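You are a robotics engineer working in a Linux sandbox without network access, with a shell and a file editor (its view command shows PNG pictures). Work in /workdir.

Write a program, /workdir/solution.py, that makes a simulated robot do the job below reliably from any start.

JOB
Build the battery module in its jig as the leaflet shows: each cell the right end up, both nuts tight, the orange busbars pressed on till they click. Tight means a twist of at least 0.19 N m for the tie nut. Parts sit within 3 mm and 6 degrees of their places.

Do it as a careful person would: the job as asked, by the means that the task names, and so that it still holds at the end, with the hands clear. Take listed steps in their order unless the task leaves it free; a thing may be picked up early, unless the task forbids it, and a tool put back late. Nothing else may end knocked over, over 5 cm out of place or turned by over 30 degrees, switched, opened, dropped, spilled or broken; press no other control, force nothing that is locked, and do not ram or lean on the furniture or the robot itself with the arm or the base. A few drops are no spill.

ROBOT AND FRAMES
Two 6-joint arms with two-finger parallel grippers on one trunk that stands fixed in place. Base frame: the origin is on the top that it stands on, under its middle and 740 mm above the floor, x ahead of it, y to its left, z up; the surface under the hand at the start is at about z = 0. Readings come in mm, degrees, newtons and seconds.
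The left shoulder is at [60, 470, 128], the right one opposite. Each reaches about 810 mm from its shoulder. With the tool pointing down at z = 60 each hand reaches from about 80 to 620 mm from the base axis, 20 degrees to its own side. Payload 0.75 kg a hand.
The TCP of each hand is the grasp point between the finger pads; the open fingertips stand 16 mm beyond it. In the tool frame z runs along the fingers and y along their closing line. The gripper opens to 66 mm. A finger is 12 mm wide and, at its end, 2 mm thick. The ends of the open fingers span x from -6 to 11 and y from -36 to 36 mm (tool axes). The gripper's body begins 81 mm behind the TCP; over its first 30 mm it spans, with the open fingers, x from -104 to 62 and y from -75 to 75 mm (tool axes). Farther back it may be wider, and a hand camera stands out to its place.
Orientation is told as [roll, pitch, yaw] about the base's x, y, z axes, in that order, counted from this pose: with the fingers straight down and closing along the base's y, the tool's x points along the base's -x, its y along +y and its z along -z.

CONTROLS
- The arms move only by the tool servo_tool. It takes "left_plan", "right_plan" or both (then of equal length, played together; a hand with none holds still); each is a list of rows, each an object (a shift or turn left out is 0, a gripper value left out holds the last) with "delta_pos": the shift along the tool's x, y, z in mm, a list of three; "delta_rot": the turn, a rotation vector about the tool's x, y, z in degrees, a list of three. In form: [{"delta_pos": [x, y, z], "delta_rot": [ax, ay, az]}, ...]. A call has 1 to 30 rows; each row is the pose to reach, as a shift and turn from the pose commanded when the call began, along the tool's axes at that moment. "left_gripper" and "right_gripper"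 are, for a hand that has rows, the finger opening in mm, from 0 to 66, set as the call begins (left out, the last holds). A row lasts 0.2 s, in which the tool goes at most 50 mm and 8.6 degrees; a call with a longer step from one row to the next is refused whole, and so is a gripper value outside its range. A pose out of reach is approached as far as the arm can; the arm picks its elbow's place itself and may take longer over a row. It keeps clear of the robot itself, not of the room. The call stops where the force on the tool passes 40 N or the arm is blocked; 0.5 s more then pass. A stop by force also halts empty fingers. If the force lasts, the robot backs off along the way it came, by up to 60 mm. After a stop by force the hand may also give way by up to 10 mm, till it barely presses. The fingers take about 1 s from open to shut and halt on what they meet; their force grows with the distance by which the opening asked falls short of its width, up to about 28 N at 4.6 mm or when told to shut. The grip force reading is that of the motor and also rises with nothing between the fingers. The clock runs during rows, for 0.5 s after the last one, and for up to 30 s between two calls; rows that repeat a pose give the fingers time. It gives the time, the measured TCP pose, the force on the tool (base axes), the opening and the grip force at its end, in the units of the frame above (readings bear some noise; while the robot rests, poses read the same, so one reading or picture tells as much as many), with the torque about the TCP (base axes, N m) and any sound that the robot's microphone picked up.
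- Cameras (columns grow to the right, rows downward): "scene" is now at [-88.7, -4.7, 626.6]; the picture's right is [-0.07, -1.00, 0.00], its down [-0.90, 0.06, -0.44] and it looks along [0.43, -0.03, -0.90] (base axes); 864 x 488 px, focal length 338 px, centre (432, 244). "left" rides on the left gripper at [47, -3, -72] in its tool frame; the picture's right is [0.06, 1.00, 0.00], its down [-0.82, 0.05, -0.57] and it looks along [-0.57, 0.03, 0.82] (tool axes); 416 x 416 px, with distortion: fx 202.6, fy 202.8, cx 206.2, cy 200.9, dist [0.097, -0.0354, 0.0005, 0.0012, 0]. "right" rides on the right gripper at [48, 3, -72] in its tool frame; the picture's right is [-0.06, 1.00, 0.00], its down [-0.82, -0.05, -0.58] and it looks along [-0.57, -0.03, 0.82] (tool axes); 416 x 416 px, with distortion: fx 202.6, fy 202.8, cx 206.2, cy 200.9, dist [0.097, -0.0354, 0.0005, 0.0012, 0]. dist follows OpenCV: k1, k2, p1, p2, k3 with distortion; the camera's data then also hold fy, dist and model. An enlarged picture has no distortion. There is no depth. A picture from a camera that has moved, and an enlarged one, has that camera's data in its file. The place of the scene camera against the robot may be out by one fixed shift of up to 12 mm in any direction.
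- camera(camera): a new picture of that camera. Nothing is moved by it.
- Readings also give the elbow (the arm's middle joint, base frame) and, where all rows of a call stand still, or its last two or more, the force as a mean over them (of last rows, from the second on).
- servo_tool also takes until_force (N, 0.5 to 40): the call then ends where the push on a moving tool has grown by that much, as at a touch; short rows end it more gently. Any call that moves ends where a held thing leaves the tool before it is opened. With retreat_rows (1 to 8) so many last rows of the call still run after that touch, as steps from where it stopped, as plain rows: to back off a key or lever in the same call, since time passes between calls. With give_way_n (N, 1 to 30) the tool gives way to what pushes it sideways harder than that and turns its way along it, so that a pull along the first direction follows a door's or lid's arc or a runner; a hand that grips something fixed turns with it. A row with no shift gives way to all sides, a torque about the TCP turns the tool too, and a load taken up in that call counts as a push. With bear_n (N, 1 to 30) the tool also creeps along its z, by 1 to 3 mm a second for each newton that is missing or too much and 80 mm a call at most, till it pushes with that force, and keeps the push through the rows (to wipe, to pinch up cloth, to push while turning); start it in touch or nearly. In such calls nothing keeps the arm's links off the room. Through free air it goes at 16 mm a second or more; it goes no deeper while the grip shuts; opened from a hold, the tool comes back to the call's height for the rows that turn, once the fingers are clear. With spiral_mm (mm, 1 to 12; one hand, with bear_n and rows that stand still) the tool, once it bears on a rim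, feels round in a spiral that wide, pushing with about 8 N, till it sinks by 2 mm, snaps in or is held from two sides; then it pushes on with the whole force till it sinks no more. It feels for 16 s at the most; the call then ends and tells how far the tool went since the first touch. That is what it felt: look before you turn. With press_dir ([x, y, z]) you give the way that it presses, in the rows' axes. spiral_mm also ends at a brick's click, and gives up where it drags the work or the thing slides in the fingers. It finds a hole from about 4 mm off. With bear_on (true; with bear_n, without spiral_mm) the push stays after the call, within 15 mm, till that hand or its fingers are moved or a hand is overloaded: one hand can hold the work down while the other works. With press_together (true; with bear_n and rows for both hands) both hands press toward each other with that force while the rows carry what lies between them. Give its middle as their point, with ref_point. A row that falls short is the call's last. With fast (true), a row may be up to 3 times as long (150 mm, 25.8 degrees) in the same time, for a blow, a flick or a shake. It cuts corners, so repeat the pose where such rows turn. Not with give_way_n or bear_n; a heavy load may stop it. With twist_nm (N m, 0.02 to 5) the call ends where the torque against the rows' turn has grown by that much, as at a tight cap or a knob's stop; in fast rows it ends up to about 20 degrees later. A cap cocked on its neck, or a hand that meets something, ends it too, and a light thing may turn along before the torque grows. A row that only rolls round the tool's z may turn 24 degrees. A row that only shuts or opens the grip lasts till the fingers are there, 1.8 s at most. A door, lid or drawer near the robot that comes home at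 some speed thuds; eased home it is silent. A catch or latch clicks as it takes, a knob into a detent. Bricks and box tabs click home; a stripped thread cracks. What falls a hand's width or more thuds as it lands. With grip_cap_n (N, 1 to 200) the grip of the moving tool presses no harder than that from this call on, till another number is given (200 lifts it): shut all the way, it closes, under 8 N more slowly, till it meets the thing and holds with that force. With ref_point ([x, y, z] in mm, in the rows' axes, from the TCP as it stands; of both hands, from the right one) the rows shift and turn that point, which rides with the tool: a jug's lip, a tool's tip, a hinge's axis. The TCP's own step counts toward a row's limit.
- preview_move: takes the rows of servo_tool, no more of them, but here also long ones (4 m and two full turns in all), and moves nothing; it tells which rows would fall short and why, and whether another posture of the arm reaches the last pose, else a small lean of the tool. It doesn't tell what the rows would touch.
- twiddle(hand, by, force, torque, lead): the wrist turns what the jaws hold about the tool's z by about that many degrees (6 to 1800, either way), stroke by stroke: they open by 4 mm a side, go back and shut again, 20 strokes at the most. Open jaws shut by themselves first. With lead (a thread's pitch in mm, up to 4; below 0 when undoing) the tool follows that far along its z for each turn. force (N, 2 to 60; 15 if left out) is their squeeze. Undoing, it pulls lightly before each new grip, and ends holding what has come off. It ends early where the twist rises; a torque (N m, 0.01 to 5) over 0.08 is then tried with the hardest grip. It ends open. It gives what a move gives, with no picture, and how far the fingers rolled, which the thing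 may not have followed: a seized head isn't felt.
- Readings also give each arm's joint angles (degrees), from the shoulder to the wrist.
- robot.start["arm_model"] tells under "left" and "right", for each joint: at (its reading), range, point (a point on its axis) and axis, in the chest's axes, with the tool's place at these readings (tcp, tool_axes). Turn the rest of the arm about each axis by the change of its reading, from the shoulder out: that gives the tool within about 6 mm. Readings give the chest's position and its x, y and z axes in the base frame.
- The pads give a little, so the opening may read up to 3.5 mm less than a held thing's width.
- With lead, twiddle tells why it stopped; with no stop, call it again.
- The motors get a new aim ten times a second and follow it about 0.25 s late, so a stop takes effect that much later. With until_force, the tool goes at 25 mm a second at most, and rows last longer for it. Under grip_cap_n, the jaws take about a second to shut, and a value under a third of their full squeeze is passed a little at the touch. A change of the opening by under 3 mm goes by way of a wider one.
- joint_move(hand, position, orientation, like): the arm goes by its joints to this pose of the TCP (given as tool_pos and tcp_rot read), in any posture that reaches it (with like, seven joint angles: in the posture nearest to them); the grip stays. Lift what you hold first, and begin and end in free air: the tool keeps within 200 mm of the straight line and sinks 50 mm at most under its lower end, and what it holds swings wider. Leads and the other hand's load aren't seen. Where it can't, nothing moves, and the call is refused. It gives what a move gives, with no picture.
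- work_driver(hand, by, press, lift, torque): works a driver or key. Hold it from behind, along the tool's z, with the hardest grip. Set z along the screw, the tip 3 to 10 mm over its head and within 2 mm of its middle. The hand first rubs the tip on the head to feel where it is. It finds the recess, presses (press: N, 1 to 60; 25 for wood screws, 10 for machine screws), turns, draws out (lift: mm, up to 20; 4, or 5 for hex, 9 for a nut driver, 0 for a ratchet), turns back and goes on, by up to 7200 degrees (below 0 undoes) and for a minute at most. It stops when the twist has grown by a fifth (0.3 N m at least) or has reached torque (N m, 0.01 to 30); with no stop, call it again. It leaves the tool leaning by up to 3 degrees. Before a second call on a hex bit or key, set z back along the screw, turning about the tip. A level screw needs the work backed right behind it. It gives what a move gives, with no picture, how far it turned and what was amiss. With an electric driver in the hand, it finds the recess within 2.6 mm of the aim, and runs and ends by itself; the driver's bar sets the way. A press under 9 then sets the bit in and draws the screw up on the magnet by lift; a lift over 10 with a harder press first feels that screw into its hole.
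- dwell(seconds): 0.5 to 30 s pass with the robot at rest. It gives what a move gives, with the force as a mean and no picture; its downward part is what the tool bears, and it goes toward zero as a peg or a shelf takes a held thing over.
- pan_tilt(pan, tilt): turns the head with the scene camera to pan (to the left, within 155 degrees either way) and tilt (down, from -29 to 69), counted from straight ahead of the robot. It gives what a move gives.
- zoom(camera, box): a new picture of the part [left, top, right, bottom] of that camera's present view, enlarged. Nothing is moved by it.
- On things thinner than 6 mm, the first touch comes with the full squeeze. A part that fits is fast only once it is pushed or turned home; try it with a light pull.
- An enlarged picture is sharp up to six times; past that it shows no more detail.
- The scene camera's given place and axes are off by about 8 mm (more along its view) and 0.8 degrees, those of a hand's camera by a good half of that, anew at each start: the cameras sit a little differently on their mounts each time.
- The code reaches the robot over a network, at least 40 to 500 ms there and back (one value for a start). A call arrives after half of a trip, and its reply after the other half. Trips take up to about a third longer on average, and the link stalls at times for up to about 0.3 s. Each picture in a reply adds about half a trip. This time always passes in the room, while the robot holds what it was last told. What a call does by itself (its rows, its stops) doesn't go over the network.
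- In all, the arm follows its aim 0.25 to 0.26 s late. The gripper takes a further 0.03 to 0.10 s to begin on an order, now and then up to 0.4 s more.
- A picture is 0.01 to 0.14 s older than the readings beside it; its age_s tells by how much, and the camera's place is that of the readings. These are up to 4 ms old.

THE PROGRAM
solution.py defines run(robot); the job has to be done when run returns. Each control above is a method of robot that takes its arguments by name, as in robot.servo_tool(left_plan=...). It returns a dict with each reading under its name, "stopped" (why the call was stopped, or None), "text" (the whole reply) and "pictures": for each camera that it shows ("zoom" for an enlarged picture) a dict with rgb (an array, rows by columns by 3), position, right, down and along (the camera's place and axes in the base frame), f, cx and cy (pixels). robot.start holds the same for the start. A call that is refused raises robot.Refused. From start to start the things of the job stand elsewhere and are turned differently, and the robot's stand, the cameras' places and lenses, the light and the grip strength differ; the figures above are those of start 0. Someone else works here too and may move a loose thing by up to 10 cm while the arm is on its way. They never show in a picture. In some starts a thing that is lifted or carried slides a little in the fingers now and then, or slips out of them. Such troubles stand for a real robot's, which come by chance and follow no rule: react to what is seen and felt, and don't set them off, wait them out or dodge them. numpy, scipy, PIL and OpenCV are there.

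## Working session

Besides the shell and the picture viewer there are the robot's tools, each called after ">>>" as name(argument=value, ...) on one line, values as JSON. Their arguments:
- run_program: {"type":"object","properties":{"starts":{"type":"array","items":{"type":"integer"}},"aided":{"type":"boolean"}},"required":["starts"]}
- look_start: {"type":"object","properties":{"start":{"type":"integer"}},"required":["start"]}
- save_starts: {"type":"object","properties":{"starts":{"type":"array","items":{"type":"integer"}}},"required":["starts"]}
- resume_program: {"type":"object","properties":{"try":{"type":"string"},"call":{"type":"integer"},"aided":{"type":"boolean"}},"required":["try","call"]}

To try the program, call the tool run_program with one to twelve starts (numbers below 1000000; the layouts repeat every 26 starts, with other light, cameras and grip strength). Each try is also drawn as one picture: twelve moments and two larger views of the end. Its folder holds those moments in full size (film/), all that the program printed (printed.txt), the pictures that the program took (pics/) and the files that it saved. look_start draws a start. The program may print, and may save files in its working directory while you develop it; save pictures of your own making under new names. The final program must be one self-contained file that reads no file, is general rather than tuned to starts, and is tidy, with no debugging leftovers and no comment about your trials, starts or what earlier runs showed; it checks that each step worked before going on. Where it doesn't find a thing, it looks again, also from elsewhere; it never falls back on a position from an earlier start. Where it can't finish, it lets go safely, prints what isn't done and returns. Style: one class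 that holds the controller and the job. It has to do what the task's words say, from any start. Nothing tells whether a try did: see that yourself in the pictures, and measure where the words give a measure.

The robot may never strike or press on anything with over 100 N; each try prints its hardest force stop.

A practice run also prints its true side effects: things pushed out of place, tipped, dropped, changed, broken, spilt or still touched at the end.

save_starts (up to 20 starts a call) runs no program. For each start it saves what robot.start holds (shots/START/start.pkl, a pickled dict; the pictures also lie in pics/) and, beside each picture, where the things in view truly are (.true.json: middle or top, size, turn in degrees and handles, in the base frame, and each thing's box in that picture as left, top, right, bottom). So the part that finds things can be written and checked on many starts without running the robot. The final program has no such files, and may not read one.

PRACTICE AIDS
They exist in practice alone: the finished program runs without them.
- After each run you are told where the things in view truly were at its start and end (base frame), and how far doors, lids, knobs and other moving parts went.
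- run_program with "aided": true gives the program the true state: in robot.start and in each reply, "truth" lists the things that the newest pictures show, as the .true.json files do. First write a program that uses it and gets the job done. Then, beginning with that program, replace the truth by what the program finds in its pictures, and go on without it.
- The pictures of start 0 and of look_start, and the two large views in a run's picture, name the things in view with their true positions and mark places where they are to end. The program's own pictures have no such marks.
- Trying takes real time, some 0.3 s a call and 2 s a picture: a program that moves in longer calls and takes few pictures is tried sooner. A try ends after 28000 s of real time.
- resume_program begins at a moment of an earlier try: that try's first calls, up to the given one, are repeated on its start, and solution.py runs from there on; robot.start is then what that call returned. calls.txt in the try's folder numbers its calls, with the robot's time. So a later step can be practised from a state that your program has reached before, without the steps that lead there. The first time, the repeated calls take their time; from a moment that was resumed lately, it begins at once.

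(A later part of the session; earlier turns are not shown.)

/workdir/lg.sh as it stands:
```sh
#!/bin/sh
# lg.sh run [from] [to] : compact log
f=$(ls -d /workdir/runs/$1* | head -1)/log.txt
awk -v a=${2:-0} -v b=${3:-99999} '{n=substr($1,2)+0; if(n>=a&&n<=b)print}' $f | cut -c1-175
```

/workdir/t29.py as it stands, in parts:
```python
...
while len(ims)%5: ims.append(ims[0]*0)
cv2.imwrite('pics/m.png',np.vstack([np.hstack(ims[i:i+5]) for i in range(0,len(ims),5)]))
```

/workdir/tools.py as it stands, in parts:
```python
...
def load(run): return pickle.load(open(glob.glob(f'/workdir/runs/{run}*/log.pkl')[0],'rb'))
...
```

>>> run_program(starts=[130,131,132,133,134,135,136,137,138,139,140,142])

```text
start 130: the program ran to its end; ended at 1228 s after 814 calls; force stops 0; side effects: none; picture: runs/047_start130/film.png
truly, at the start (base frame, mm): lower cell holder middle [97.0, -242.0, 47.0], turned -122.0 degrees; cooling plate middle [425.0, 291.0, 21.0], turned 95.0 degrees; upper cell holder middle [307.0, -385.0, 7.0], turned -107.0 degrees; module cell middle [252.0, 269.0, 39.0], turned -98.0 degrees; module cell middle [212.0, 319.0, 39.0], turned -51.0 degrees; module cell middle [200.0, 231.0, 39.0], turned -4.0 degrees; module cell middle [303.0, 306.0, 39.0], turned 43.0 degrees; module cell middle [285.0, 175.0, 39.0], turned 90.0 degrees; module cell middle [194.0, 188.0, 39.0], turned 137.0 degrees; module cell middle [240.0, 182.0, 39.0], turned -176.0 degrees; module cell middle [206.0, 275.0, 39.0], turned -129.0 degrees; module cell middle [246.0, 225.0, 39.0], turned -82.0 degrees; module cell middle [297.0, 263.0, 39.0], turned -35.0 degrees; module cell middle [257.0, 312.0, 39.0], turned 12.0 degrees; module cell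 middle [291.0, 219.0, 39.0], turned 59.0 degrees; insulated busbar middle [389.0, 51.0, 17.0], turned -81.0 degrees
truly, at the end (base frame, mm): lower cell holder middle [272.0, -40.0, 57.0], turned -90.0 degrees; cooling plate middle [272.0, -40.0, 53.0], turned 89.0 degrees; upper cell holder middle [272.0, -40.0, 82.0], turned -90.0 degrees; module cell middle [255.0, 25.0, 49.0], turned 73.0 degrees; module cell middle [291.0, 25.0, 49.0], turned 123.0 degrees; module cell middle [254.0, -53.0, 49.0], turned 169.0 degrees; module cell middle [254.0, -1.0, 49.0], turned 110.0 degrees; module cell middle [254.0, -79.0, 49.0], turned -1.0 degrees; module cell middle [290.0, -79.0, 49.0], turned -172.0 degrees; module cell middle [254.0, -105.0, 49.0], turned 94.0 degrees; module cell middle [290.0, -53.0, 49.0], turned 41.0 degrees; module cell middle [254.0, -27.0, 49.0], turned -32.0 degrees; module cell middle [290.0, -27.0, 49.0], turned -8.0 degrees; module cell middle [290.0, -1.0, 49.0], turned 162.0 degrees; module cell middle [290.0, -105.0, 49.0], turned -51.0 degrees; insulated busbar middle [272.0, 12.0, 97.0], turned -90.0 degrees
The module is built.
calls 814 t=1228.2 real=1904 cpu=72

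start 131: the program ran to its end; ended at 1425 s after 858 calls; force stops 0; side effects: none; picture: runs/047_start131/film.png
truly, at the start (base frame, mm): lower cell holder middle [86.0, -235.0, 47.0], turned -106.0 degrees; cooling plate middle [115.0, 138.0, 21.0], turned -82.0 degrees; upper cell holder middle [308.0, -268.0, 7.0], turned 109.0 degrees; module cell middle [397.0, 362.0, 39.0], turned -77.0 degrees; module cell middle [342.0, 395.0, 39.0], turned -30.0 degrees; module cell middle [362.0, 309.0, 39.0], turned 17.0 degrees; module cell middle [432.0, 415.0, 39.0], turned 64.0 degrees; module cell middle [461.0, 287.0, 39.0], turned 111.0 degrees; module cell middle [372.0, 266.0, 39.0], turned 158.0 degrees; module cell middle [416.0, 276.0, 39.0], turned -155.0 degrees; module cell middle [352.0, 352.0, 39.0], turned -108.0 degrees; module cell middle [406.0, 319.0, 39.0], turned -61.0 degrees; module cell middle [441.0, 372.0, 39.0], turned -14.0 degrees; module cell middle [387.0, 405.0, 39.0], turned 33.0 degrees; module cell middle [451.0, 329.0, 39.0], turned 80.0 degrees; insulated busbar middle [408.0, 143.0, 17.0], turned -91.0 degrees
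truly, at the end (base frame, mm): lower cell holder middle [272.0, 60.0, 57.0], turned -90.0 degrees; cooling plate middle [272.0, 60.0, 53.0], turned -90.0 degrees; upper cell holder middle [272.0, 60.0, 82.0], turned 89.0 degrees; module cell middle [290.0, 73.0, 49.0], turned -167.0 degrees; module cell middle [255.0, 126.0, 49.0], turned 140.0 degrees; module cell middle [290.0, -5.0, 49.0], turned -73.0 degrees; module cell middle [291.0, 99.0, 49.0], turned -26.0 degrees; module cell middle [290.0, 21.0, 49.0], turned 17.0 degrees; module cell middle [254.0, 21.0, 49.0], turned 68.0 degrees; module cell middle [254.0, -5.0, 49.0], turned 114.0 degrees; module cell middle [255.0, 47.0, 49.0], turned 104.0 degrees; module cell middle [254.0, 73.0, 49.0], turned -147.0 degrees; module cell middle [291.0, 125.0, 49.0], turned -103.0 degrees; module cell middle [255.0, 99.0, 49.0], turned -55.0 degrees; module cell middle [290.0, 47.0, 49.0], turned -12.0 degrees; insulated busbar middle [273.0, 112.0, 98.0], turned -90.0 degrees
The module is built.
calls 858 t=1425.3 real=2092 cpu=59

start 132: the program ran to its end; ended at 1299 s after 819 calls; force stops 0; side effects: none; picture: runs/047_start132/film.png
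truly, at the start (base frame, mm): lower cell holder middle [61.0, -183.0, 47.0], turned 109.0 degrees; cooling plate middle [346.0, 263.0, 21.0], turned 74.0 degrees; upper cell holder middle [319.0, -435.0, 7.0], turned 4.0 degrees; module cell middle [103.0, 253.0, 39.0], turned -80.0 degrees; module cell middle [50.0, 288.0, 39.0], turned -33.0 degrees; module cell middle [65.0, 201.0, 39.0], turned 14.0 degrees; module cell middle [140.0, 304.0, 39.0], turned 61.0 degrees; module cell middle [163.0, 174.0, 39.0], turned 108.0 degrees; module cell middle [73.0, 158.0, 39.0], turned 155.0 degrees; module cell middle [118.0, 166.0, 39.0], turned -158.0 degrees; module cell middle [57.0, 245.0, 39.0], turned -111.0 degrees; module cell middle [110.0, 210.0, 39.0], turned -64.0 degrees; module cell middle [148.0, 261.0, 39.0], turned -17.0 degrees; module cell middle [95.0, 296.0, 39.0], turned 30.0 degrees; module cell middle [156.0, 218.0, 39.0], turned 77.0 degrees; insulated busbar middle [400.0, 44.0, 17.0], turned -92.0 degrees
truly, at the end (base frame, mm): lower cell holder middle [222.0, -40.0, 57.0], turned -90.0 degrees; cooling plate middle [222.0, -40.0, 53.0], turned 90.0 degrees; upper cell holder middle [222.0, -40.0, 82.0], turned 90.0 degrees; module cell middle [204.0, 25.0, 49.0], turned 50.0 degrees; module cell middle [204.0, -53.0, 49.0], turned -134.0 degrees; module cell middle [204.0, -1.0, 49.0], turned -70.0 degrees; module cell middle [204.0, -79.0, 49.0], turned 18.0 degrees; module cell middle [203.0, -105.0, 49.0], turned -86.0 degrees; module cell middle [204.0, -27.0, 49.0], turned 86.0 degrees; insulated busbar middle [222.0, 12.0, 97.0], turned -90.0 degrees; insulated busbar middle [222.0, -40.0, 97.0], turned -90.0 degrees; insulated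 busbar middle [222.0, -92.0, 97.0], turned -90.0 degrees; tie nut middle [222.0, -146.0, 97.0], turned -31.0 degrees; tie nut middle [222.0, 66.0, 97.0], turned 34.0 degrees; graded cell tray middle [106.0, 231.0, 12.0], turned -80.0 degrees
The module is built.
calls 819 t=1298.8 real=2008 cpu=84

start 133: the program ran to its end; ended at 1603 s after 851 calls; force stops 0; side effects: none; picture: runs/047_start133/film.png
truly, at the start (base frame, mm): lower cell holder middle [171.0, -234.0, 47.0], turned 95.0 degrees; cooling plate middle [308.0, 568.0, 21.0], turned 146.0 degrees; upper cell holder middle [311.0, -359.0, 7.0], turned -89.0 degrees; module cell middle [342.0, 345.0, 39.0], turned -61.0 degrees; module cell middle [280.0, 361.0, 39.0], turned -14.0 degrees; module cell middle [323.0, 284.0, 39.0], turned 33.0 degrees; module cell middle [360.0, 406.0, 39.0], turned 80.0 degrees; module cell middle [425.0, 291.0, 39.0], turned 127.0 degrees; module cell middle [344.0, 246.0, 39.0], turned 174.0 degrees; module cell middle [384.0, 268.0, 39.0], turned -139.0 degrees; module cell middle [301.0, 323.0, 39.0], turned -92.0 degrees; module cell middle [363.0, 307.0, 39.0], turned -45.0 degrees; module cell middle [382.0, 368.0, 39.0], turned 2.0 degrees; module cell middle [320.0, 384.0, 39.0], turned 49.0 degrees; module cell middle [403.0, 329.0, 39.0], turned 96.0 degrees; insulated busbar middle [399.0, 112.0, 17.0], turned -83.0 degrees
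truly, at the end (base frame, mm): lower cell holder middle [272.0, 60.0, 57.0], turned -90.0 degrees; cooling plate middle [273.0, 58.0, 53.0], turned -90.0 degrees; upper cell holder middle [272.0, 59.0, 82.0], turned -90.0 degrees; module cell middle [290.0, 72.0, 49.0], turned -52.0 degrees; module cell middle [254.0, 124.0, 49.0], turned 77.0 degrees; module cell middle [254.0, -6.0, 49.0], turned -56.0 degrees; module cell middle [290.0, 99.0, 49.0], turned 90.0 degrees; module cell middle [255.0, 72.0, 49.0], turned 37.0 degrees; module cell middle [254.0, 20.0, 49.0], turned 80.0 degrees; module cell middle [290.0, -6.0, 49.0], turned 131.0 degrees; module cell middle [254.0, 46.0, 49.0], turned -1.0 degrees; module cell middle [290.0, 20.0, 49.0], turned -134.0 degrees; module cell middle [290.0, 124.0, 49.0], turned -87.0 degrees; module cell middle [254.0, 98.0, 49.0], turned 146.0 degrees; module cell middle [290.0, 46.0, 49.0], turned 7.0 degrees; insulated busbar middle [272.0, 111.0, 97.0], turned -90.0 degrees
Trouble with a tie nut: it has slipped out of the hand.
The module is built.
calls 851 t=1603.2 real=2227 cpu=62

start 134: the program ran to its end; ended at 1275 s after 796 calls; force stops 0; side effects: none; picture: runs/047_start134/film.png
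truly, at the start (base frame, mm): lower cell holder middle [129.0, -291.0, 47.0], turned -174.0 degrees; cooling plate middle [492.0, 367.0, 21.0], turned -162.0 degrees; upper cell holder middle [314.0, -363.0, 7.0], turned -92.0 degrees; module cell middle [179.0, 228.0, 39.0], turned -119.0 degrees; module cell middle [160.0, 289.0, 39.0], turned -72.0 degrees; module cell middle [118.0, 212.0, 39.0], turned -25.0 degrees; module cell middle [241.0, 244.0, 39.0], turned 22.0 degrees; module cell middle [177.0, 129.0, 39.0], turned 69.0 degrees; module cell middle [96.0, 174.0, 39.0], turned 116.0 degrees; module cell middle [137.0, 151.0, 39.0], turned 163.0 degrees; module cell middle [139.0, 250.0, 39.0], turned -150.0 degrees; module cell middle [158.0, 190.0, 39.0], turned -103.0 degrees; module cell middle [219.0, 206.0, 39.0], turned -56.0 degrees; module cell middle [201.0, 267.0, 39.0], turned -9.0 degrees; module cell middle [198.0, 167.0, 39.0], turned 38.0 degrees; insulated busbar middle [374.0, 144.0, 17.0], turned -77.0 degrees
truly, at the end (base frame, mm): lower cell holder middle [272.0, -41.0, 57.0], turned -90.0 degrees; cooling plate middle [272.0, -41.0, 53.0], turned 90.0 degrees; upper cell holder middle [272.0, -40.0, 82.0], turned -90.0 degrees; module cell middle [290.0, -28.0, 49.0], turned 52.0 degrees; module cell middle [291.0, 25.0, 49.0], turned 158.0 degrees; module cell middle [254.0, -54.0, 49.0], turned 167.0 degrees; module cell middle [290.0, -54.0, 49.0], turned -129.0 degrees; module cell middle [254.0, -80.0, 49.0], turned 99.0 degrees; module cell middle [255.0, 24.0, 49.0], turned -13.0 degrees; module cell middle [254.0, -28.0, 49.0], turned 127.0 degrees; module cell middle [291.0, -80.0, 49.0], turned -166.0 degrees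; module cell middle [254.0, -1.0, 49.0], turned 161.0 degrees; module cell middle [255.0, -106.0, 49.0], turned -52.0 degrees; insulated busbar middle [273.0, -92.0, 97.0], turned -90.0 degrees; insulated busbar middle [272.0, -40.0, 97.0], turned -90.0 degrees; insulated busbar middle [272.0, 12.0, 97.0], turned -90.0 degrees
Trouble with a tie nut: it is not where it was seen.
The module is built.
calls 796 t=1275.3 real=1897 cpu=74

start 135: the program ran to its end; ended at 1394 s after 864 calls; force stops 0; side effects: none; picture: runs/047_start135/film.png
truly, at the start (base frame, mm): lower cell holder middle [131.0, -293.0, 47.0], turned 142.0 degrees; cooling plate middle [524.0, 340.0, 21.0], turned 129.0 degrees; upper cell holder middle [326.0, -263.0, 7.0], turned -80.0 degrees; module cell middle [270.0, 346.0, 39.0], turned -92.0 degrees; module cell middle [225.0, 391.0, 39.0], turned -45.0 degrees; module cell middle [222.0, 303.0, 39.0], turned 2.0 degrees; module cell middle [317.0, 388.0, 39.0], turned 49.0 degrees; module cell middle [313.0, 256.0, 39.0], turned 96.0 degrees; module cell middle [221.0, 259.0, 39.0], turned 143.0 degrees; module cell middle [267.0, 258.0, 39.0], turned -170.0 degrees; module cell middle [224.0, 347.0, 39.0], turned -123.0 degrees; module cell middle [268.0, 302.0, 39.0], turned -76.0 degrees; module cell middle [316.0, 344.0, 39.0], turned -29.0 degrees; module cell middle [271.0, 390.0, 39.0], turned 18.0 degrees; module cell middle [314.0, 300.0, 39.0], turned 65.0 degrees; insulated busbar middle [389.0, 131.0, 17.0], turned -84.0 degrees
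truly, at the end (base frame, mm): lower cell holder middle [272.0, 60.0, 57.0], turned -90.0 degrees; cooling plate middle [271.0, 60.0, 53.0], turned 89.0 degrees; upper cell holder middle [272.0, 60.0, 82.0], turned -90.0 degrees; module cell middle [255.0, 125.0, 49.0], turned -2.0 degrees; module cell middle [291.0, 125.0, 49.0], turned 145.0 degrees; module cell middle [254.0, 47.0, 49.0], turned 110.0 degrees; module cell middle [291.0, 99.0, 49.0], turned 143.0 degrees; module cell middle [290.0, 21.0, 49.0], turned 8.0 degrees; module cell middle [254.0, 21.0, 49.0], turned -53.0 degrees; module cell middle [254.0, -5.0, 49.0], turned 38.0 degrees; module cell middle [290.0, 47.0, 49.0], turned 81.0 degrees; module cell middle [254.0, 73.0, 49.0], turned 31.0 degrees; module cell middle [290.0, 73.0, 49.0], turned 40.0 degrees; module cell middle [254.0, 99.0, 49.0], turned 107.0 degrees; module cell middle [289.0, -5.0, 49.0], turned -86.0 degrees; insulated busbar middle [273.0, 112.0, 97.0], turned -90.0 degrees
The module is built.
calls 864 t=1394.0 real=2151 cpu=77

start 136: the program ran to its end; ended at 1300 s after 895 calls; force stops 0; side effects: none; picture: runs/047_start136/film.png
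truly, at the start (base frame, mm): lower cell holder middle [89.0, -309.0, 47.0], turned 150.0 degrees; cooling plate middle [146.0, 197.0, 21.0], turned 67.0 degrees; upper cell holder middle [352.0, -341.0, 7.0], turned -97.0 degrees; module cell middle [331.0, 261.0, 39.0], turned -75.0 degrees; module cell middle [275.0, 292.0, 39.0], turned -28.0 degrees; module cell middle [297.0, 207.0, 39.0], turned 19.0 degrees; module cell middle [364.0, 315.0, 39.0], turned 66.0 degrees; module cell middle [397.0, 188.0, 39.0], turned 113.0 degrees; module cell middle [308.0, 164.0, 39.0], turned 160.0 degrees; module cell middle [353.0, 176.0, 39.0], turned -153.0 degrees; module cell middle [286.0, 250.0, 39.0], turned -106.0 degrees; module cell middle [342.0, 219.0, 39.0], turned -59.0 degrees; module cell middle [375.0, 273.0, 39.0], turned -12.0 degrees; module cell middle [319.0, 304.0, 39.0], turned 35.0 degrees; module cell middle [386.0, 230.0, 39.0], turned 82.0 degrees; insulated busbar middle [410.0, 40.0, 17.0], turned -96.0 degrees
truly, at the end (base frame, mm): lower cell holder middle [272.0, -40.0, 57.0], turned -90.0 degrees; cooling plate middle [272.0, -40.0, 53.0], turned -90.0 degrees; upper cell holder middle [272.0, -40.0, 82.0], turned -90.0 degrees; module cell middle [290.0, -27.0, 49.0], turned -164.0 degrees; module cell middle [255.0, 25.0, 49.0], turned 81.0 degrees; module cell middle [290.0, -105.0, 49.0], turned 29.0 degrees; module cell middle [290.0, -1.0, 49.0], turned -25.0 degrees; module cell middle [290.0, -79.0, 49.0], turned 23.0 degrees; module cell middle [254.0, -79.0, 49.0], turned 77.0 degrees; module cell middle [254.0, -105.0, 49.0], turned 117.0 degrees; module cell middle [254.0, -53.0, 49.0], turned -76.0 degrees; module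 cell middle [254.0, -27.0, 49.0], turned -149.0 degrees; module cell middle [291.0, 25.0, 49.0], turned -102.0 degrees; module cell middle [255.0, -1.0, 49.0], turned -116.0 degrees; module cell middle [290.0, -53.0, 49.0], turned -8.0 degrees; insulated busbar middle [273.0, 12.0, 97.0], turned -90.0 degrees
Trouble with the upper holder: it is not where it was seen.
Trouble with a tie nut: it is not in the hand.
The module is built.
calls 895 t=1300.1 real=2051 cpu=70

start 137: the program ran to its end; ended at 999 s after 686 calls; force stops 0; side effects: none; picture: runs/047_start137/film.png
truly, at the start (base frame, mm): lower cell holder middle [225.0, -368.0, 47.0], turned 114.0 degrees; cooling plate middle [50.0, 236.0, 21.0], turned 92.0 degrees; upper cell holder middle [358.0, -311.0, 7.0], turned -94.0 degrees; module cell middle [331.0, 318.0, 39.0], turned -119.0 degrees; module cell middle [312.0, 379.0, 39.0], turned -72.0 degrees; module cell middle [270.0, 302.0, 39.0], turned -25.0 degrees; module cell middle [393.0, 334.0, 39.0], turned 22.0 degrees; module cell middle [329.0, 219.0, 39.0], turned 69.0 degrees; module cell middle [248.0, 263.0, 39.0], turned 116.0 degrees; module cell middle [288.0, 241.0, 39.0], turned 163.0 degrees; module cell middle [291.0, 340.0, 39.0], turned -150.0 degrees; module cell middle [310.0, 280.0, 39.0], turned -103.0 degrees; module cell middle [371.0, 296.0, 39.0], turned -56.0 degrees; module cell middle [353.0, 356.0, 39.0], turned -9.0 degrees; module cell middle [350.0, 257.0, 39.0], turned 38.0 degrees; insulated busbar middle [435.0, 111.0, 17.0], turned -87.0 degrees
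truly, at the end (base frame, mm): lower cell holder middle [272.0, 10.0, 57.0], turned -90.0 degrees; cooling plate middle [273.0, 9.0, 53.0], turned 90.0 degrees; upper cell holder middle [272.0, 9.0, 82.0], turned -90.0 degrees; module cell middle [254.0, 75.0, 49.0], turned 90.0 degrees; module cell middle [291.0, 75.0, 49.0], turned 57.0 degrees; module cell middle [254.0, -3.0, 49.0], turned 125.0 degrees; module cell middle [254.0, 49.0, 49.0], turned -68.0 degrees; module cell middle [254.0, -29.0, 49.0], turned -21.0 degrees; module cell middle [290.0, -30.0, 49.0], turned -76.0 degrees; module cell middle [254.0, -56.0, 49.0], turned 56.0 degrees; module cell middle [290.0, -3.0, 49.0], turned 0.0 degrees; module cell middle [254.0, 23.0, 49.0], turned 127.0 degrees; module cell middle [291.0, 22.0, 49.0], turned -146.0 degrees; module cell middle [291.0, 49.0, 49.0], turned -159.0 degrees; module cell middle [290.0, -56.0, 49.0], turned -52.0 degrees; insulated busbar middle [435.0, 111.0, 17.0], turned -87.0 degrees
Trouble with a tie nut: it is not in the hand.
Trouble with a tie nut: it is not where it was seen.
Trouble with a tie nut: it sits badly in the hand.
Trouble with a tie nut: it is not where it was seen.
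Trouble with a tie nut: it is not where it was seen.
Trouble with a tie nut: it is not where it was seen.
Not done: a tie nut, a busbar, a busbar, a busbar
calls 686 t=999.1 real=1470 cpu=63

start 138: the program ran to its end; ended at 1486 s after 861 calls; force stops 0; side effects: none; picture: runs/047_start138/film.png
truly, at the start (base frame, mm): lower cell holder middle [138.0, -308.0, 47.0], turned -155.0 degrees; cooling plate middle [392.0, 297.0, 21.0], turned -114.0 degrees; upper cell holder middle [315.0, -328.0, 7.0], turned -90.0 degrees; module cell middle [243.0, 319.0, 39.0], turned -93.0 degrees; module cell middle [199.0, 366.0, 39.0], turned -46.0 degrees; module cell middle [194.0, 278.0, 39.0], turned 1.0 degrees; module cell middle [291.0, 361.0, 39.0], turned 48.0 degrees; module cell middle [284.0, 229.0, 39.0], turned 95.0 degrees; module cell middle [192.0, 234.0, 39.0], turned 142.0 degrees; module cell middle [238.0, 231.0, 39.0], turned -171.0 degrees; module cell middle [197.0, 322.0, 39.0], turned -124.0 degrees; module cell middle [240.0, 275.0, 39.0], turned -77.0 degrees; module cell middle [289.0, 317.0, 39.0], turned -30.0 degrees; module cell middle [245.0, 363.0, 39.0], turned 17.0 degrees; module cell middle [286.0, 273.0, 39.0], turned 64.0 degrees; insulated busbar middle [409.0, 129.0, 17.0], turned -90.0 degrees
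truly, at the end (base frame, mm): lower cell holder middle [272.0, 10.0, 57.0], turned -90.0 degrees; cooling plate middle [271.0, 10.0, 53.0], turned -90.0 degrees; upper cell holder middle [272.0, 10.0, 82.0], turned -90.0 degrees; module cell middle [254.0, 76.0, 49.0], turned 14.0 degrees; module cell middle [254.0, -2.0, 49.0], turned 173.0 degrees; module cell middle [254.0, 50.0, 49.0], turned 139.0 degrees; module cell middle [253.0, -29.0, 49.0], turned 5.0 degrees; module cell middle [254.0, -55.0, 49.0], turned -80.0 degrees; module cell middle [254.0, 23.0, 49.0], turned 32.0 degrees; module cell middle [290.0, 23.0, 49.0], turned 121.0 degrees; module cell middle [290.0, 49.0, 49.0], turned -132.0 degrees; module cell middle [289.0, -55.0, 49.0], turned -85.0 degrees; insulated busbar middle [271.0, -42.0, 97.0], turned -90.0 degrees; insulated busbar middle [272.0, 62.0, 97.0], turned -90.0 degrees; insulated busbar middle [272.0, 10.0, 97.0], turned 90.0 degrees; tie nut middle [271.0, -96.0, 97.0], turned 151.0 degrees
The module is built.
calls 861 t=1486.0 real=2183 cpu=90

start 139: the program ran to its end; ended at 1305 s after 862 calls; force stops 0; side effects: none; picture: runs/047_start139/film.png
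truly, at the start (base frame, mm): lower cell holder middle [36.0, -247.0, 47.0], turned -124.0 degrees; cooling plate middle [278.0, 429.0, 21.0], turned -133.0 degrees; upper cell holder middle [231.0, -347.0, 7.0], turned -75.0 degrees; module cell middle [126.0, 212.0, 39.0], turned -64.0 degrees; module cell middle [65.0, 231.0, 39.0], turned -17.0 degrees; module cell middle [104.0, 152.0, 39.0], turned 30.0 degrees; module cell middle [148.0, 272.0, 39.0], turned 77.0 degrees; module cell middle [206.0, 153.0, 39.0], turned 124.0 degrees; module cell middle [124.0, 112.0, 39.0], turned 171.0 degrees; module cell middle [165.0, 133.0, 39.0], turned -142.0 degrees; module cell middle [85.0, 191.0, 39.0], turned -95.0 degrees; module cell middle [146.0, 172.0, 39.0], turned -48.0 degrees; module cell middle [167.0, 232.0, 39.0], turned -1.0 degrees; module cell middle [106.0, 251.0, 39.0], turned 46.0 degrees; module cell middle [187.0, 193.0, 39.0], turned 93.0 degrees; insulated busbar middle [336.0, 70.0, 17.0], turned -78.0 degrees
truly, at the end (base frame, mm): lower cell holder middle [222.0, -40.0, 57.0], turned -90.0 degrees; cooling plate middle [221.0, -41.0, 53.0], turned -90.0 degrees; upper cell holder middle [222.0, -40.0, 82.0], turned -90.0 degrees; module cell middle [240.0, -106.0, 49.0], turned 101.0 degrees; module cell middle [204.0, -79.0, 49.0], turned -138.0 degrees; module cell middle [204.0, -105.0, 49.0], turned -111.0 degrees; module cell middle [204.0, -27.0, 49.0], turned -141.0 degrees; module cell middle [204.0, 25.0, 49.0], turned 130.0 degrees; module cell middle [204.0, -1.0, 49.0], turned -165.0 degrees; module cell middle [204.0, -53.0, 49.0], turned -36.0 degrees; insulated busbar middle [223.0, 12.0, 97.0], turned -90.0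 degrees; insulated busbar middle [222.0, -40.0, 97.0], turned -91.0 degrees; insulated busbar middle [222.0, -92.0, 97.0], turned -90.0 degrees; tie nut middle [221.0, -146.0, 97.0], turned -165.0 degrees; tie nut middle [223.0, 66.0, 97.0], turned 121.0 degrees; graded cell tray middle [136.0, 192.0, 12.0], turned -64.0 degrees
The module is built.
calls 862 t=1304.7 real=2041 cpu=76

start 140: the program ran to its end; ended at 1413 s after 780 calls; force stops 0; side effects: none; picture: runs/047_start140/film.png
truly, at the start (base frame, mm): lower cell holder middle [196.0, -313.0, 47.0], turned 87.0 degrees; cooling plate middle [342.0, 449.0, 21.0], turned 21.0 degrees; upper cell holder middle [301.0, -304.0, 7.0], turned -91.0 degrees; module cell middle [368.0, 288.0, 39.0], turned -71.0 degrees; module cell middle [311.0, 315.0, 39.0], turned -24.0 degrees; module cell middle [339.0, 232.0, 39.0], turned 23.0 degrees; module cell middle [398.0, 345.0, 39.0], turned 70.0 degrees; module cell middle [440.0, 220.0, 39.0], turned 117.0 degrees; module cell middle [353.0, 190.0, 39.0], turned 164.0 degrees; module cell middle [397.0, 205.0, 39.0], turned -149.0 degrees; module cell middle [325.0, 273.0, 39.0], turned -102.0 degrees; module cell middle [382.0, 246.0, 39.0], turned -55.0 degrees; module cell middle [412.0, 303.0, 39.0], turned -8.0 degrees; module cell middle [354.0, 330.0, 39.0], turned 39.0 degrees; module cell middle [426.0, 261.0, 39.0], turned 86.0 degrees; insulated busbar middle [399.0, 90.0, 17.0], turned -90.0 degrees
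truly, at the end (base frame, mm): lower cell holder middle [272.0, 10.0, 57.0], turned -90.0 degrees; cooling plate middle [273.0, 9.0, 53.0], turned 90.0 degrees; upper cell holder middle [272.0, 10.0, 82.0], turned -90.0 degrees; module cell middle [291.0, 22.0, 49.0], turned -160.0 degrees; module cell middle [255.0, 75.0, 49.0], turned 46.0 degrees; module cell middle [290.0, -56.0, 49.0], turned -66.0 degrees; module cell middle [291.0, 49.0, 49.0], turned -18.0 degrees; module cell middle [290.0, -30.0, 49.0], turned 27.0 degrees; module cell middle [254.0, -30.0, 49.0], turned 75.0 degrees; module cell middle [254.0, -56.0, 49.0], turned 121.0 degrees; module cell middle [254.0, -3.0, 49.0], turned 171.0 degrees; module cell middle [255.0, 23.0, 49.0], turned -145.0 degrees; module cell middle [291.0, 75.0, 49.0], turned -98.0 degrees; module cell middle [254.0, 49.0, 49.0], turned 29.0 degrees; module cell middle [290.0, -3.0, 49.0], turned -3.0 degrees; insulated busbar middle [273.0, 62.0, 97.0], turned -90.0 degrees
The module is built.
calls 780 t=1413.3 real=2102 cpu=57

start 142: the program ran to its end; ended at 1241 s after 810 calls; force stops 0; side effects: none; picture: runs/047_start142/film.png
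truly, at the start (base frame, mm): lower cell holder middle [132.0, -282.0, 47.0], turned -56.0 degrees; cooling plate middle [433.0, 279.0, 21.0], turned -30.0 degrees; upper cell holder middle [337.0, -381.0, 7.0], turned -95.0 degrees; module cell middle [204.0, 248.0, 39.0], turned -81.0 degrees; module cell middle [152.0, 284.0, 39.0], turned -34.0 degrees; module cell middle [165.0, 197.0, 39.0], turned 13.0 degrees; module cell middle [243.0, 298.0, 39.0], turned 60.0 degrees; module cell middle [263.0, 168.0, 39.0], turned 107.0 degrees; module cell middle [172.0, 154.0, 39.0], turned 154.0 degrees; module cell middle [217.0, 161.0, 39.0], turned -159.0 degrees; module cell middle [158.0, 241.0, 39.0], turned -112.0 degrees; module cell middle [210.0, 204.0, 39.0], turned -65.0 degrees; module cell middle [249.0, 255.0, 39.0], turned -18.0 degrees; module cell middle [197.0, 291.0, 39.0], turned 29.0 degrees; module cell middle [256.0, 211.0, 39.0], turned 76.0 degrees; insulated busbar middle [431.0, 32.0, 17.0], turned -100.0 degrees
truly, at the end (base frame, mm): lower cell holder middle [272.0, -40.0, 57.0], turned -90.0 degrees; cooling plate middle [272.0, -39.0, 53.0], turned -90.0 degrees; upper cell holder middle [272.0, -40.0, 82.0], turned -90.0 degrees; module cell middle [254.0, 25.0, 49.0], turned 29.0 degrees; module cell middle [254.0, -53.0, 49.0], turned 124.0 degrees; module cell middle [290.0, -1.0, 49.0], turned 170.0 degrees; module cell middle [290.0, -79.0, 49.0], turned 121.0 degrees; module cell middle [254.0, -79.0, 49.0], turned 84.0 degrees; module cell middle [254.0, -105.0, 49.0], turned -128.0 degrees; module cell middle [254.0, -27.0, 49.0], turned 168.0 degrees; module cell middle [290.0, -27.0, 49.0], turned 150.0 degrees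; module cell middle [254.0, -1.0, 49.0], turned -162.0 degrees; module cell middle [290.0, -105.0, 49.0], turned 106.0 degrees; insulated busbar middle [272.0, -92.0, 97.0], turned -90.0 degrees; insulated busbar middle [272.0, 12.0, 97.0], turned -90.0 degrees; insulated busbar middle [272.0, -40.0, 97.0], turned -90.0 degrees
The module is built.
calls 810 t=1241.4 real=1969 cpu=76
```

```bash
cd /workdir; for s in 133 136 137; do echo == $s; n=$(grep -m1 "MISHAP a tie nut" runs/047_start$s/log.txt | sed 's/\[\([0-9]*\)\].*/\1/'); ./lg.sh 047_start$s $((n-9)) $((n+1)) | grep -v "sees \(plus\|minus\|jig\|lower\|upper\|plate\|busbar\)" | cut -c1-150; done; echo; ./lg.sh 047_start137 560 700 | grep -E "\*\*|found|sees nut" | cut -c1-140
```

```text
== 133
[629] l move to [160.9 104.6  41.2] err=[-0.07  0.13  0.17  0.22 -0.05  0.07] F=[-0.4, 0.0, -0.3] g=38.0 
[630] l move (contact) to [161.6 102.   21.4] err=[ 0.59 -2.51  0.35  0.04 -0.01  0.07] F=[-0.4, -0.5, 3.1] g=38.0 
[631] l move to [161.6 102.5  20.8] err=[ 0.57 -2.   -0.25  0.04  0.01 -0.03] F=[1.4, -7.3, -2.5] g=38.0 
[632] l move to [161.6 102.7  20.9] err=[ 0.57 -1.8  -0.15  0.04  0.01 -0.03] F=[2.0, -7.8, -3.7] g=38.0 
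[633] l move to [161.3 103.5  21.6] err=[ 0.27 -1.    0.55  0.04  0.01 -0.03] F=[1.5, -6.4, -2.7] g=38.0 
[634] l move to [161.4 103.6  21.8] err=[ 0.37 -0.9   0.75  0.04  0.01 -0.03] F=[1.1, -7.1, -0.6] g=38.0 
[635] ** gripped 25.0 32.0 [ 0.37 -0.6   0.75 -0.06  0.01 -0.04]
[636] l move (contact) to [161.8 102.2  64.8] err=[ 0.36 -1.61 -1.96 -0.03  0.15 -0.34] F=[-0.5, 0.3, -5.4] g=25.0 
[637]    l sees nut33 ok n=46 share=1.00 surp=0.8 step=[-0.02 -0.55  0.24 -0.12 -0.36 -1.15]
[637] ** in hand [-0.38 -0.07 21.52 -0.04  0.37  1.11] 25.0
[638] l move to [176.2 107.6 145.9] err=[-99.5  -57.07  -4.55   1.9    0.68 -82.21] F=[-0.5, 0.8, 1.5] g=0.0 stopped in row 9 (left hand): the held th
[638] ** MISHAP a tie nut it has slipped out of the hand
== 136
[633] r move to [ 450.7 -322.3   79.5] err=[ 0.12  1.73 -6.25  0.69  0.03  0.05] F=[1.5, 0.8, 3.9] g=38.0 
[634]    r sees nut32 ok n=59 share=1.00 surp=0.9 step=[ 0.17  0.06  0.58 -0.14  0.02 -0.01]
[635] r move to [ 449.  -322.5   36. ] err=[-1.65  1.24 -4.53  0.52 -0.04  0.36] F=[1.3, 0.6, 4.1] g=38.0 
[636]    r sees nut32 ok n=59 share=1.00 surp=1.1 step=[-0.25 -0.26  0.58  0.13  0.1  -0.  ]
[637] r move to [ 450.6 -322.8   37.8] err=[ 0.06  0.98 -2.71  0.79  0.18 -0.02] F=[-0.8, 0.4, -5.9] g=38.0 
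[638] r move to [ 451.  -323.4   39.6] err=[ 0.46  0.48 -0.9   0.32 -0.09  0.03] F=[1.7, 0.8, -5.0] g=38.0 
[639] r move (contact) to [ 450.4 -323.1   18.3] err=[-0.12  0.83 -2.31  0.36 -0.08  0.29] F=[0.8, 0.2, 3.3] g=38.0 
[640] r move to [ 450.6 -323.3   18.7] err=[ 0.08  0.62 -1.84  0.24 -0.14  0.26] F=[-0.2, -0.1, -5.4] g=38.0 
[641] ** gripped 25.0 23.9 [ 0.63  0.39 -0.85  0.21 -0.25  0.25]
[642] r move (contact) to [ 449.9 -322.9   63.9] err=[-1.26  0.55 -0.87  0.43  0.04  0.19] F=[0.1, -0.4, 2.1] g=0.1 stopped in row 8 (right hand): the
[642] ** MISHAP a tie nut it is not in the hand
== 137
[582] r move (contact) to [269.8 -98.5 165.4] err=[-0.09 -0.1   9.41  0.94 -0.57  1.21] F=[-1.1, 0.2, -4.1] g=38.6 
[582] CHECKPOINT 16 t=873.2 real=1295
[582] ** choice nut right 2968.1 0.6 140 [  0.   0.  21.   0.   0. 180.]
[582] ** choice nut right 1.3 0.0 160 [  3.42  -0.    20.4   31.26  -0.   177.27]
[585] r move to [ 528.5 -210.3   86.2] err=[-1.19 -0.3   0.79  0.05 -0.06  0.26] F=[0.0, 0.0, 3.2] g=38.6 
[586]    r sees nut33 ok n=59 share=1.00 surp=0.8 step=[-0.4  -0.44  0.48 -0.03 -0.09  0.01]
[587] r move to [ 528.9 -211.5   40.4] err=[-0.43 -0.98 -0.05 -0.07 -0.01 -0.04] F=[0.5, 0.9, 4.2] g=38.6 
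[588]    r sees nut33 ok n=60 share=1.00 surp=0.7 step=[-0.34 -0.07  0.3   0.14  0.    0.01]
[589] r move (contact) to [ 529.4 -210.7   20.3] err=[ 0.31 -0.1  -0.25 -0.16  0.01  0.09] F=[1.4, 0.6, 2.8] g=38.6 
[590] ** gripped 24.7 32.7 [-0.02  0.03 -2.13  0.03 -0.04  0.17]
[591] r move (contact) to [ 529.2 -210.7   63.6] err=[ 0.12 -0.12  0.2   0.04  0.02 -0.14] F=[-0.7, -0.7, 0.1] g=0.1 stopped in row 8 (right hand): th
[591] ** MISHAP a tie nut it is not in the hand

[561]    r sees nut32 ok n=56 share=1.00 surp=0.8 step=[-0.26 -0.5  -0.04 -0.03 -0.06  0.  ]
[561] ** nut [-0.08  0.21  1.57  0.31 -0.1   0.  ]
[566]    r sees nut32 ok n=56 share=0.97 surp=0.3 step=[ 0.12 -0.09 -0.25  0.02 -0.02  0.  ]
[566] ** nut [-0.09  0.21  1.05  0.32 -0.11  0.  ]
[578] ** twists [0.18 0.27 0.32 0.39 0.39 0.36 0.37 0.34 0.35 0.34]
[581]    r sees nut32 ok n=56 share=1.00 surp=0.6 step=[-0.22 -0.31  0.02 -0.02 -0.06  0.  ]
[581] ** nut [-0.1   0.2   0.75  0.33 -0.12  0.  ]
[582] ** choice nut right 2968.1 0.6 140 [  0.   0.  21.   0.   0. 180.]
[582] ** choice nut right 1.3 0.0 160 [  3.42  -0.    20.4   31.26  -0.   177.27]
[586]    r sees nut33 ok n=59 share=1.00 surp=0.8 step=[-0.4  -0.44  0.48 -0.03 -0.09  0.01]
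[588]    r sees nut33 ok n=60 share=1.00 surp=0.7 step=[-0.34 -0.07  0.3   0.14  0.    0.01]
[590] ** gripped 24.7 32.7 [-0.02  0.03 -2.13  0.03 -0.04  0.17]
[591] ** MISHAP a tie nut it is not in the hand
[604]    s sees nut33 ok n=61 share=0.62 surp=3.4 step=[11.6  -4.37 -0.19 -0.04  0.01 -0.  ]
[604]    s sees nut33 ok n=61 share=0.62 surp=3.4 step=[11.64 -3.24 -0.09 -0.01  0.05  0.  ]
[604]    s sees nut33 ok n=61 share=0.62 surp=1.3 step=[ 2.82 -3.29 -0.23 -0.01  0.04 -0.  ]
[604]    s sees nut33 ok n=61 share=0.62 surp=1.7 step=[ 2.76 -4.43 -0.31 -0.03 -0.   -0.  ]
[604] found nut 1.18 [ 522. -220.    0.] 0
[604]    s sees nut33 ok n=61 share=0.62 surp=3.4 step=[11.6  -4.37 -0.19 -0.04  0.01 -0.  ]
[604] ** choice nut right 2985.8 0.6 0 [ 0.  0. 21.  0.  0. -0.]
[604] ** choice nut right 0.8 0.0 180 [  3.42  -0.    20.4   31.26  -0.   177.27]
[606]    r sees nut33 ok n=57 share=0.56 surp=0.6 step=[-1.    0.19  0.08 -0.06  0.02  0.  ]
[608]    r sees nut33 NO n=60 share=0.36 surp=1.3 step=[-0.    0.75  0.3  -0.21 -0.07 -0.  ]
[609]    r sees nut33 NO n=60 share=0.39 surp=5.0 step=[ 0.14 -0.8   0.77 -6.57 -4.05  0.07]
[609] ** MISHAP a tie nut it is not where it was seen
[621]    s sees nut33 ok n=61 share=0.62 surp=3.3 step=[11.22 -4.23 -0.19 -0.04  0.01 -0.  ]
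[621]    s sees nut33 ok n=61 share=0.65 surp=3.6 step=[12.41 -3.36 -0.18 -0.02  0.03  0.  ]
[621]    s sees nut33 ok n=61 share=0.65 surp=1.3 step=[ 2.67 -3.46 -0.34 -0.01  0.03 -0.  ]
[621] found nut 1.17 [ 522. -220.    0.] 0
[621]    s sees nut33 ok n=61 share=0.62 surp=3.3 step=[11.22 -4.23 -0.19 -0.04  0.01 -0.  ]
[621] ** choice nut right 2989.7 0.6 0 [ 0.  0. 21.  0.  0. -0.]
[621] ** choice nut right 0.2 0.0 200 [  3.42  -0.    20.4   31.26  -0.   177.27]
[623]    r sees nut33 NO n=59 share=0.44 surp=1.8 step=[-1.62  0.7   1.1  -0.16 -0.13  0.02]
[624]    r sees nut33 ok n=59 share=0.58 surp=2.4 step=[-1.44  0.11  1.98 -2.67 -2.11  0.11]
[626]    r sees nut33 ok n=60 share=0.56 surp=2.0 step=[ 0.27 -0.43 -0.1  -1.29 -0.66  0.01]
[630] ** gripped 24.0 33.5 [ 0.54 -0.59 -0.03 -0.22 -0.07  0.15]
[632]    r sees nut33 NO n=47 share=0.37 surp=3.6 step=[ 0.02 -1.22  1.76 -4.32 -0.5  -0.17]
[633]    r sees nut33 NO n=47 share=0.43 surp=2.3 step=[  4.18  -0.67   0.99   1.64 -10.35   0.49]
[633] ** MISHAP a tie nut it sits badly in the hand
[635] ** aside [ 256. -282.    0.] 0.02246161993541257 168 False
[637]    r sees nut33 NO n=47 share=0.47 surp=2.5 step=[ 3.89  0.7   0.96  4.45 -8.44 -0.37]
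[650]    s sees nut33 NO n=61 share=0.48 surp=1.9 step=[ 4.06 -3.96  0.75  0.03  0.07  0.1 ]
[650]    s sees nut33 ok n=61 share=0.59 surp=1.9 step=[ 4.02 -3.99  0.67  0.03  0.09  0.1 ]
[650]    s sees nut33 ok n=24 share=0.87 surp=1.4 step=[ 3.62 -2.25  0.14  0.04 -0.03  0.02]
[650] ** choice nut right 2991.0 0.6 120 [ 0.  0. 21.  0.  0. -0.]
[650] ** choice nut right 0.9 0.0 20 [  3.42  -0.    20.4   31.26  -0.   177.27]
[652]    r sees nut33 NO n=60 share=0.39 surp=1.4 step=[ 4.02 -1.7  -0.34 -0.05 -0.03 -0.15]
[653]    r sees nut33 NO n=60 share=0.25 surp=2.8 step=[ 2.55 -1.39  0.52 -1.14  4.06  0.07]
[653] ** MISHAP a tie nut it is not where it was seen
[665]    s sees nut33 ok n=59 share=0.59 surp=1.7 step=[ 2.83 -3.09  0.76  0.06  0.13  0.  ]
[665]    s sees nut33 ok n=60 share=0.60 surp=4.9 step=[  9.74 -10.01   0.98   0.06   0.15   0.  ]
[665] found nut 0.29 [ 259. -281.    0.] 0
[665]    s sees nut33 ok n=59 share=0.59 surp=1.7 step=[ 2.83 -3.09  0.76  0.06  0.13  0.  ]
[665] ** choice nut right 2990.7 0.6 0 [ 0.  0. 21.  0.  0. -0.]
[665] ** choice nut right 0.9 0.0 200 [  3.42  -0.    20.4   31.26  -0.   177.27]
[667]    r sees nut33 NO n=57 share=0.32 surp=2.0 step=[ 0.25  2.22 -0.57  0.03  0.17 -0.  ]
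[668]    r sees nut33 NO n=57 share=0.38 surp=2.9 step=[-0.38  1.54 -0.3  -2.58  3.59 -0.01]
[668] ** MISHAP a tie nut it is not where it was seen
[680]    s sees nut33 ok n=60 share=0.69 surp=4.0 step=[ 8.49 -8.2   0.5   0.08 -0.    0.  ]
[680]    s sees nut33 NO n=59 share=0.50 surp=1.4 step=[ 2.65 -2.68  0.2   0.07  0.07  0.  ]
[680] found nut 0.07 [ 252. -274.    0.] 0
[680]    s sees nut33 ok n=60 share=0.69 surp=4.0 step=[ 8.49 -8.2   0.5   0.08 -0.    0.  ]
[680] ** choice nut right 2990.7 0.6 0 [ 0.  0. 21.  0.  0. -0.]
[680] ** choice nut right 1.5 0.0 260 [  3.42  -0.    20.4   31.26  -0.   177.27]
[682]    r sees nut33 NO n=57 share=0.41 surp=1.0 step=[-0.19  1.23 -0.26  0.17 -0.04  0.01]
[683]    r sees nut33 NO n=57 share=0.44 surp=2.6 step=[-0.46  1.46 -1.06 -3.09  2.43 -0.01]
[683] ** MISHAP a tie nut it is not where it was seen
```

View /workdir/runs/047_start137/film.png

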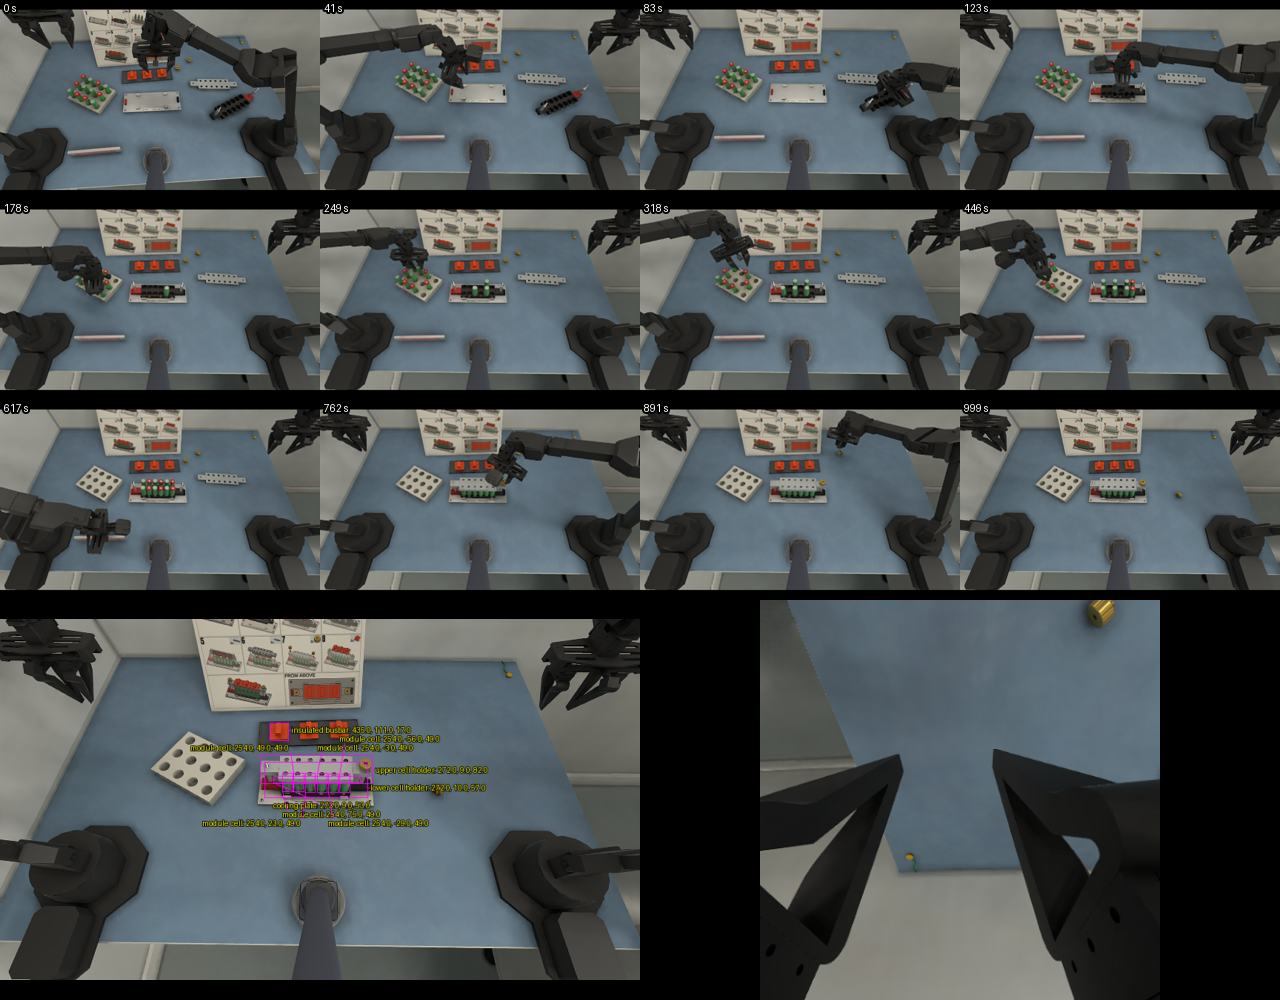

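```bash
cd /workdir; python - <<'E'
import cv2,numpy as np,pickle,sys
sys.path.insert(0,'.')
import solution
from solution import *
d=pickle.load(open('runs/047_start137/dev.pkl','rb'))
ims=[]
for c in d['views']:
    if c['n'] in (588,606,608,624,626,632,637,652,667,682):
        im=cv2.imdecode(c['im'],1); m=[m for m in c['matches'] if m['kind']=='nut'][0]
        u=(m['T'][:2,3]/m['T'][2,3]*c['f']+c['centre']).astype(int); r=int(30*c['f']/m['T'][2,3])
        im=cv2.copyMakeBorder(im,200,200,200,200,0)[u[1]-r+200:u[1]+r+200,u[0]-r+200:u[0]+r+200]
        im=cv2.resize(im,(300,300),interpolation=cv2.INTER_CUBIC); cv2.putText(im,str(c['n']),(3,13),0,0.5,(0,255,255),1); ims.append(im)
cv2.imwrite('pics/m.png',np.vstack([np.hstack(ims[:5]),np.hstack(ims[5:])]))
E
grep -h "held thing\|thud" runs/04[0-7]*/replies.txt | wc -l; grep -H "held thing" runs/0[34]*/replies.txt | cut -c1-150
```

```text
52
runs/033_start6/replies.txt:586 servo_tool stopped in row 11 (right hand): the held thing left the tool; the commanded pose is now the measured one ['
runs/041_start52/replies.txt:50 servo_tool stopped in row 11 (right hand): the held thing left the tool; the commanded pose is now the measured one ['
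runs/047_start133/replies.txt:638 servo_tool stopped in row 9 (left hand): the held thing left the tool; the commanded pose is now the measured one ['
runs/047_start136/replies.txt:642 servo_tool stopped in row 8 (right hand): the held thing left the tool; the commanded pose is now the measured one [
runs/047_start137/replies.txt:591 servo_tool stopped in row 8 (right hand): the held thing left the tool; the commanded pose is now the measured one [
```

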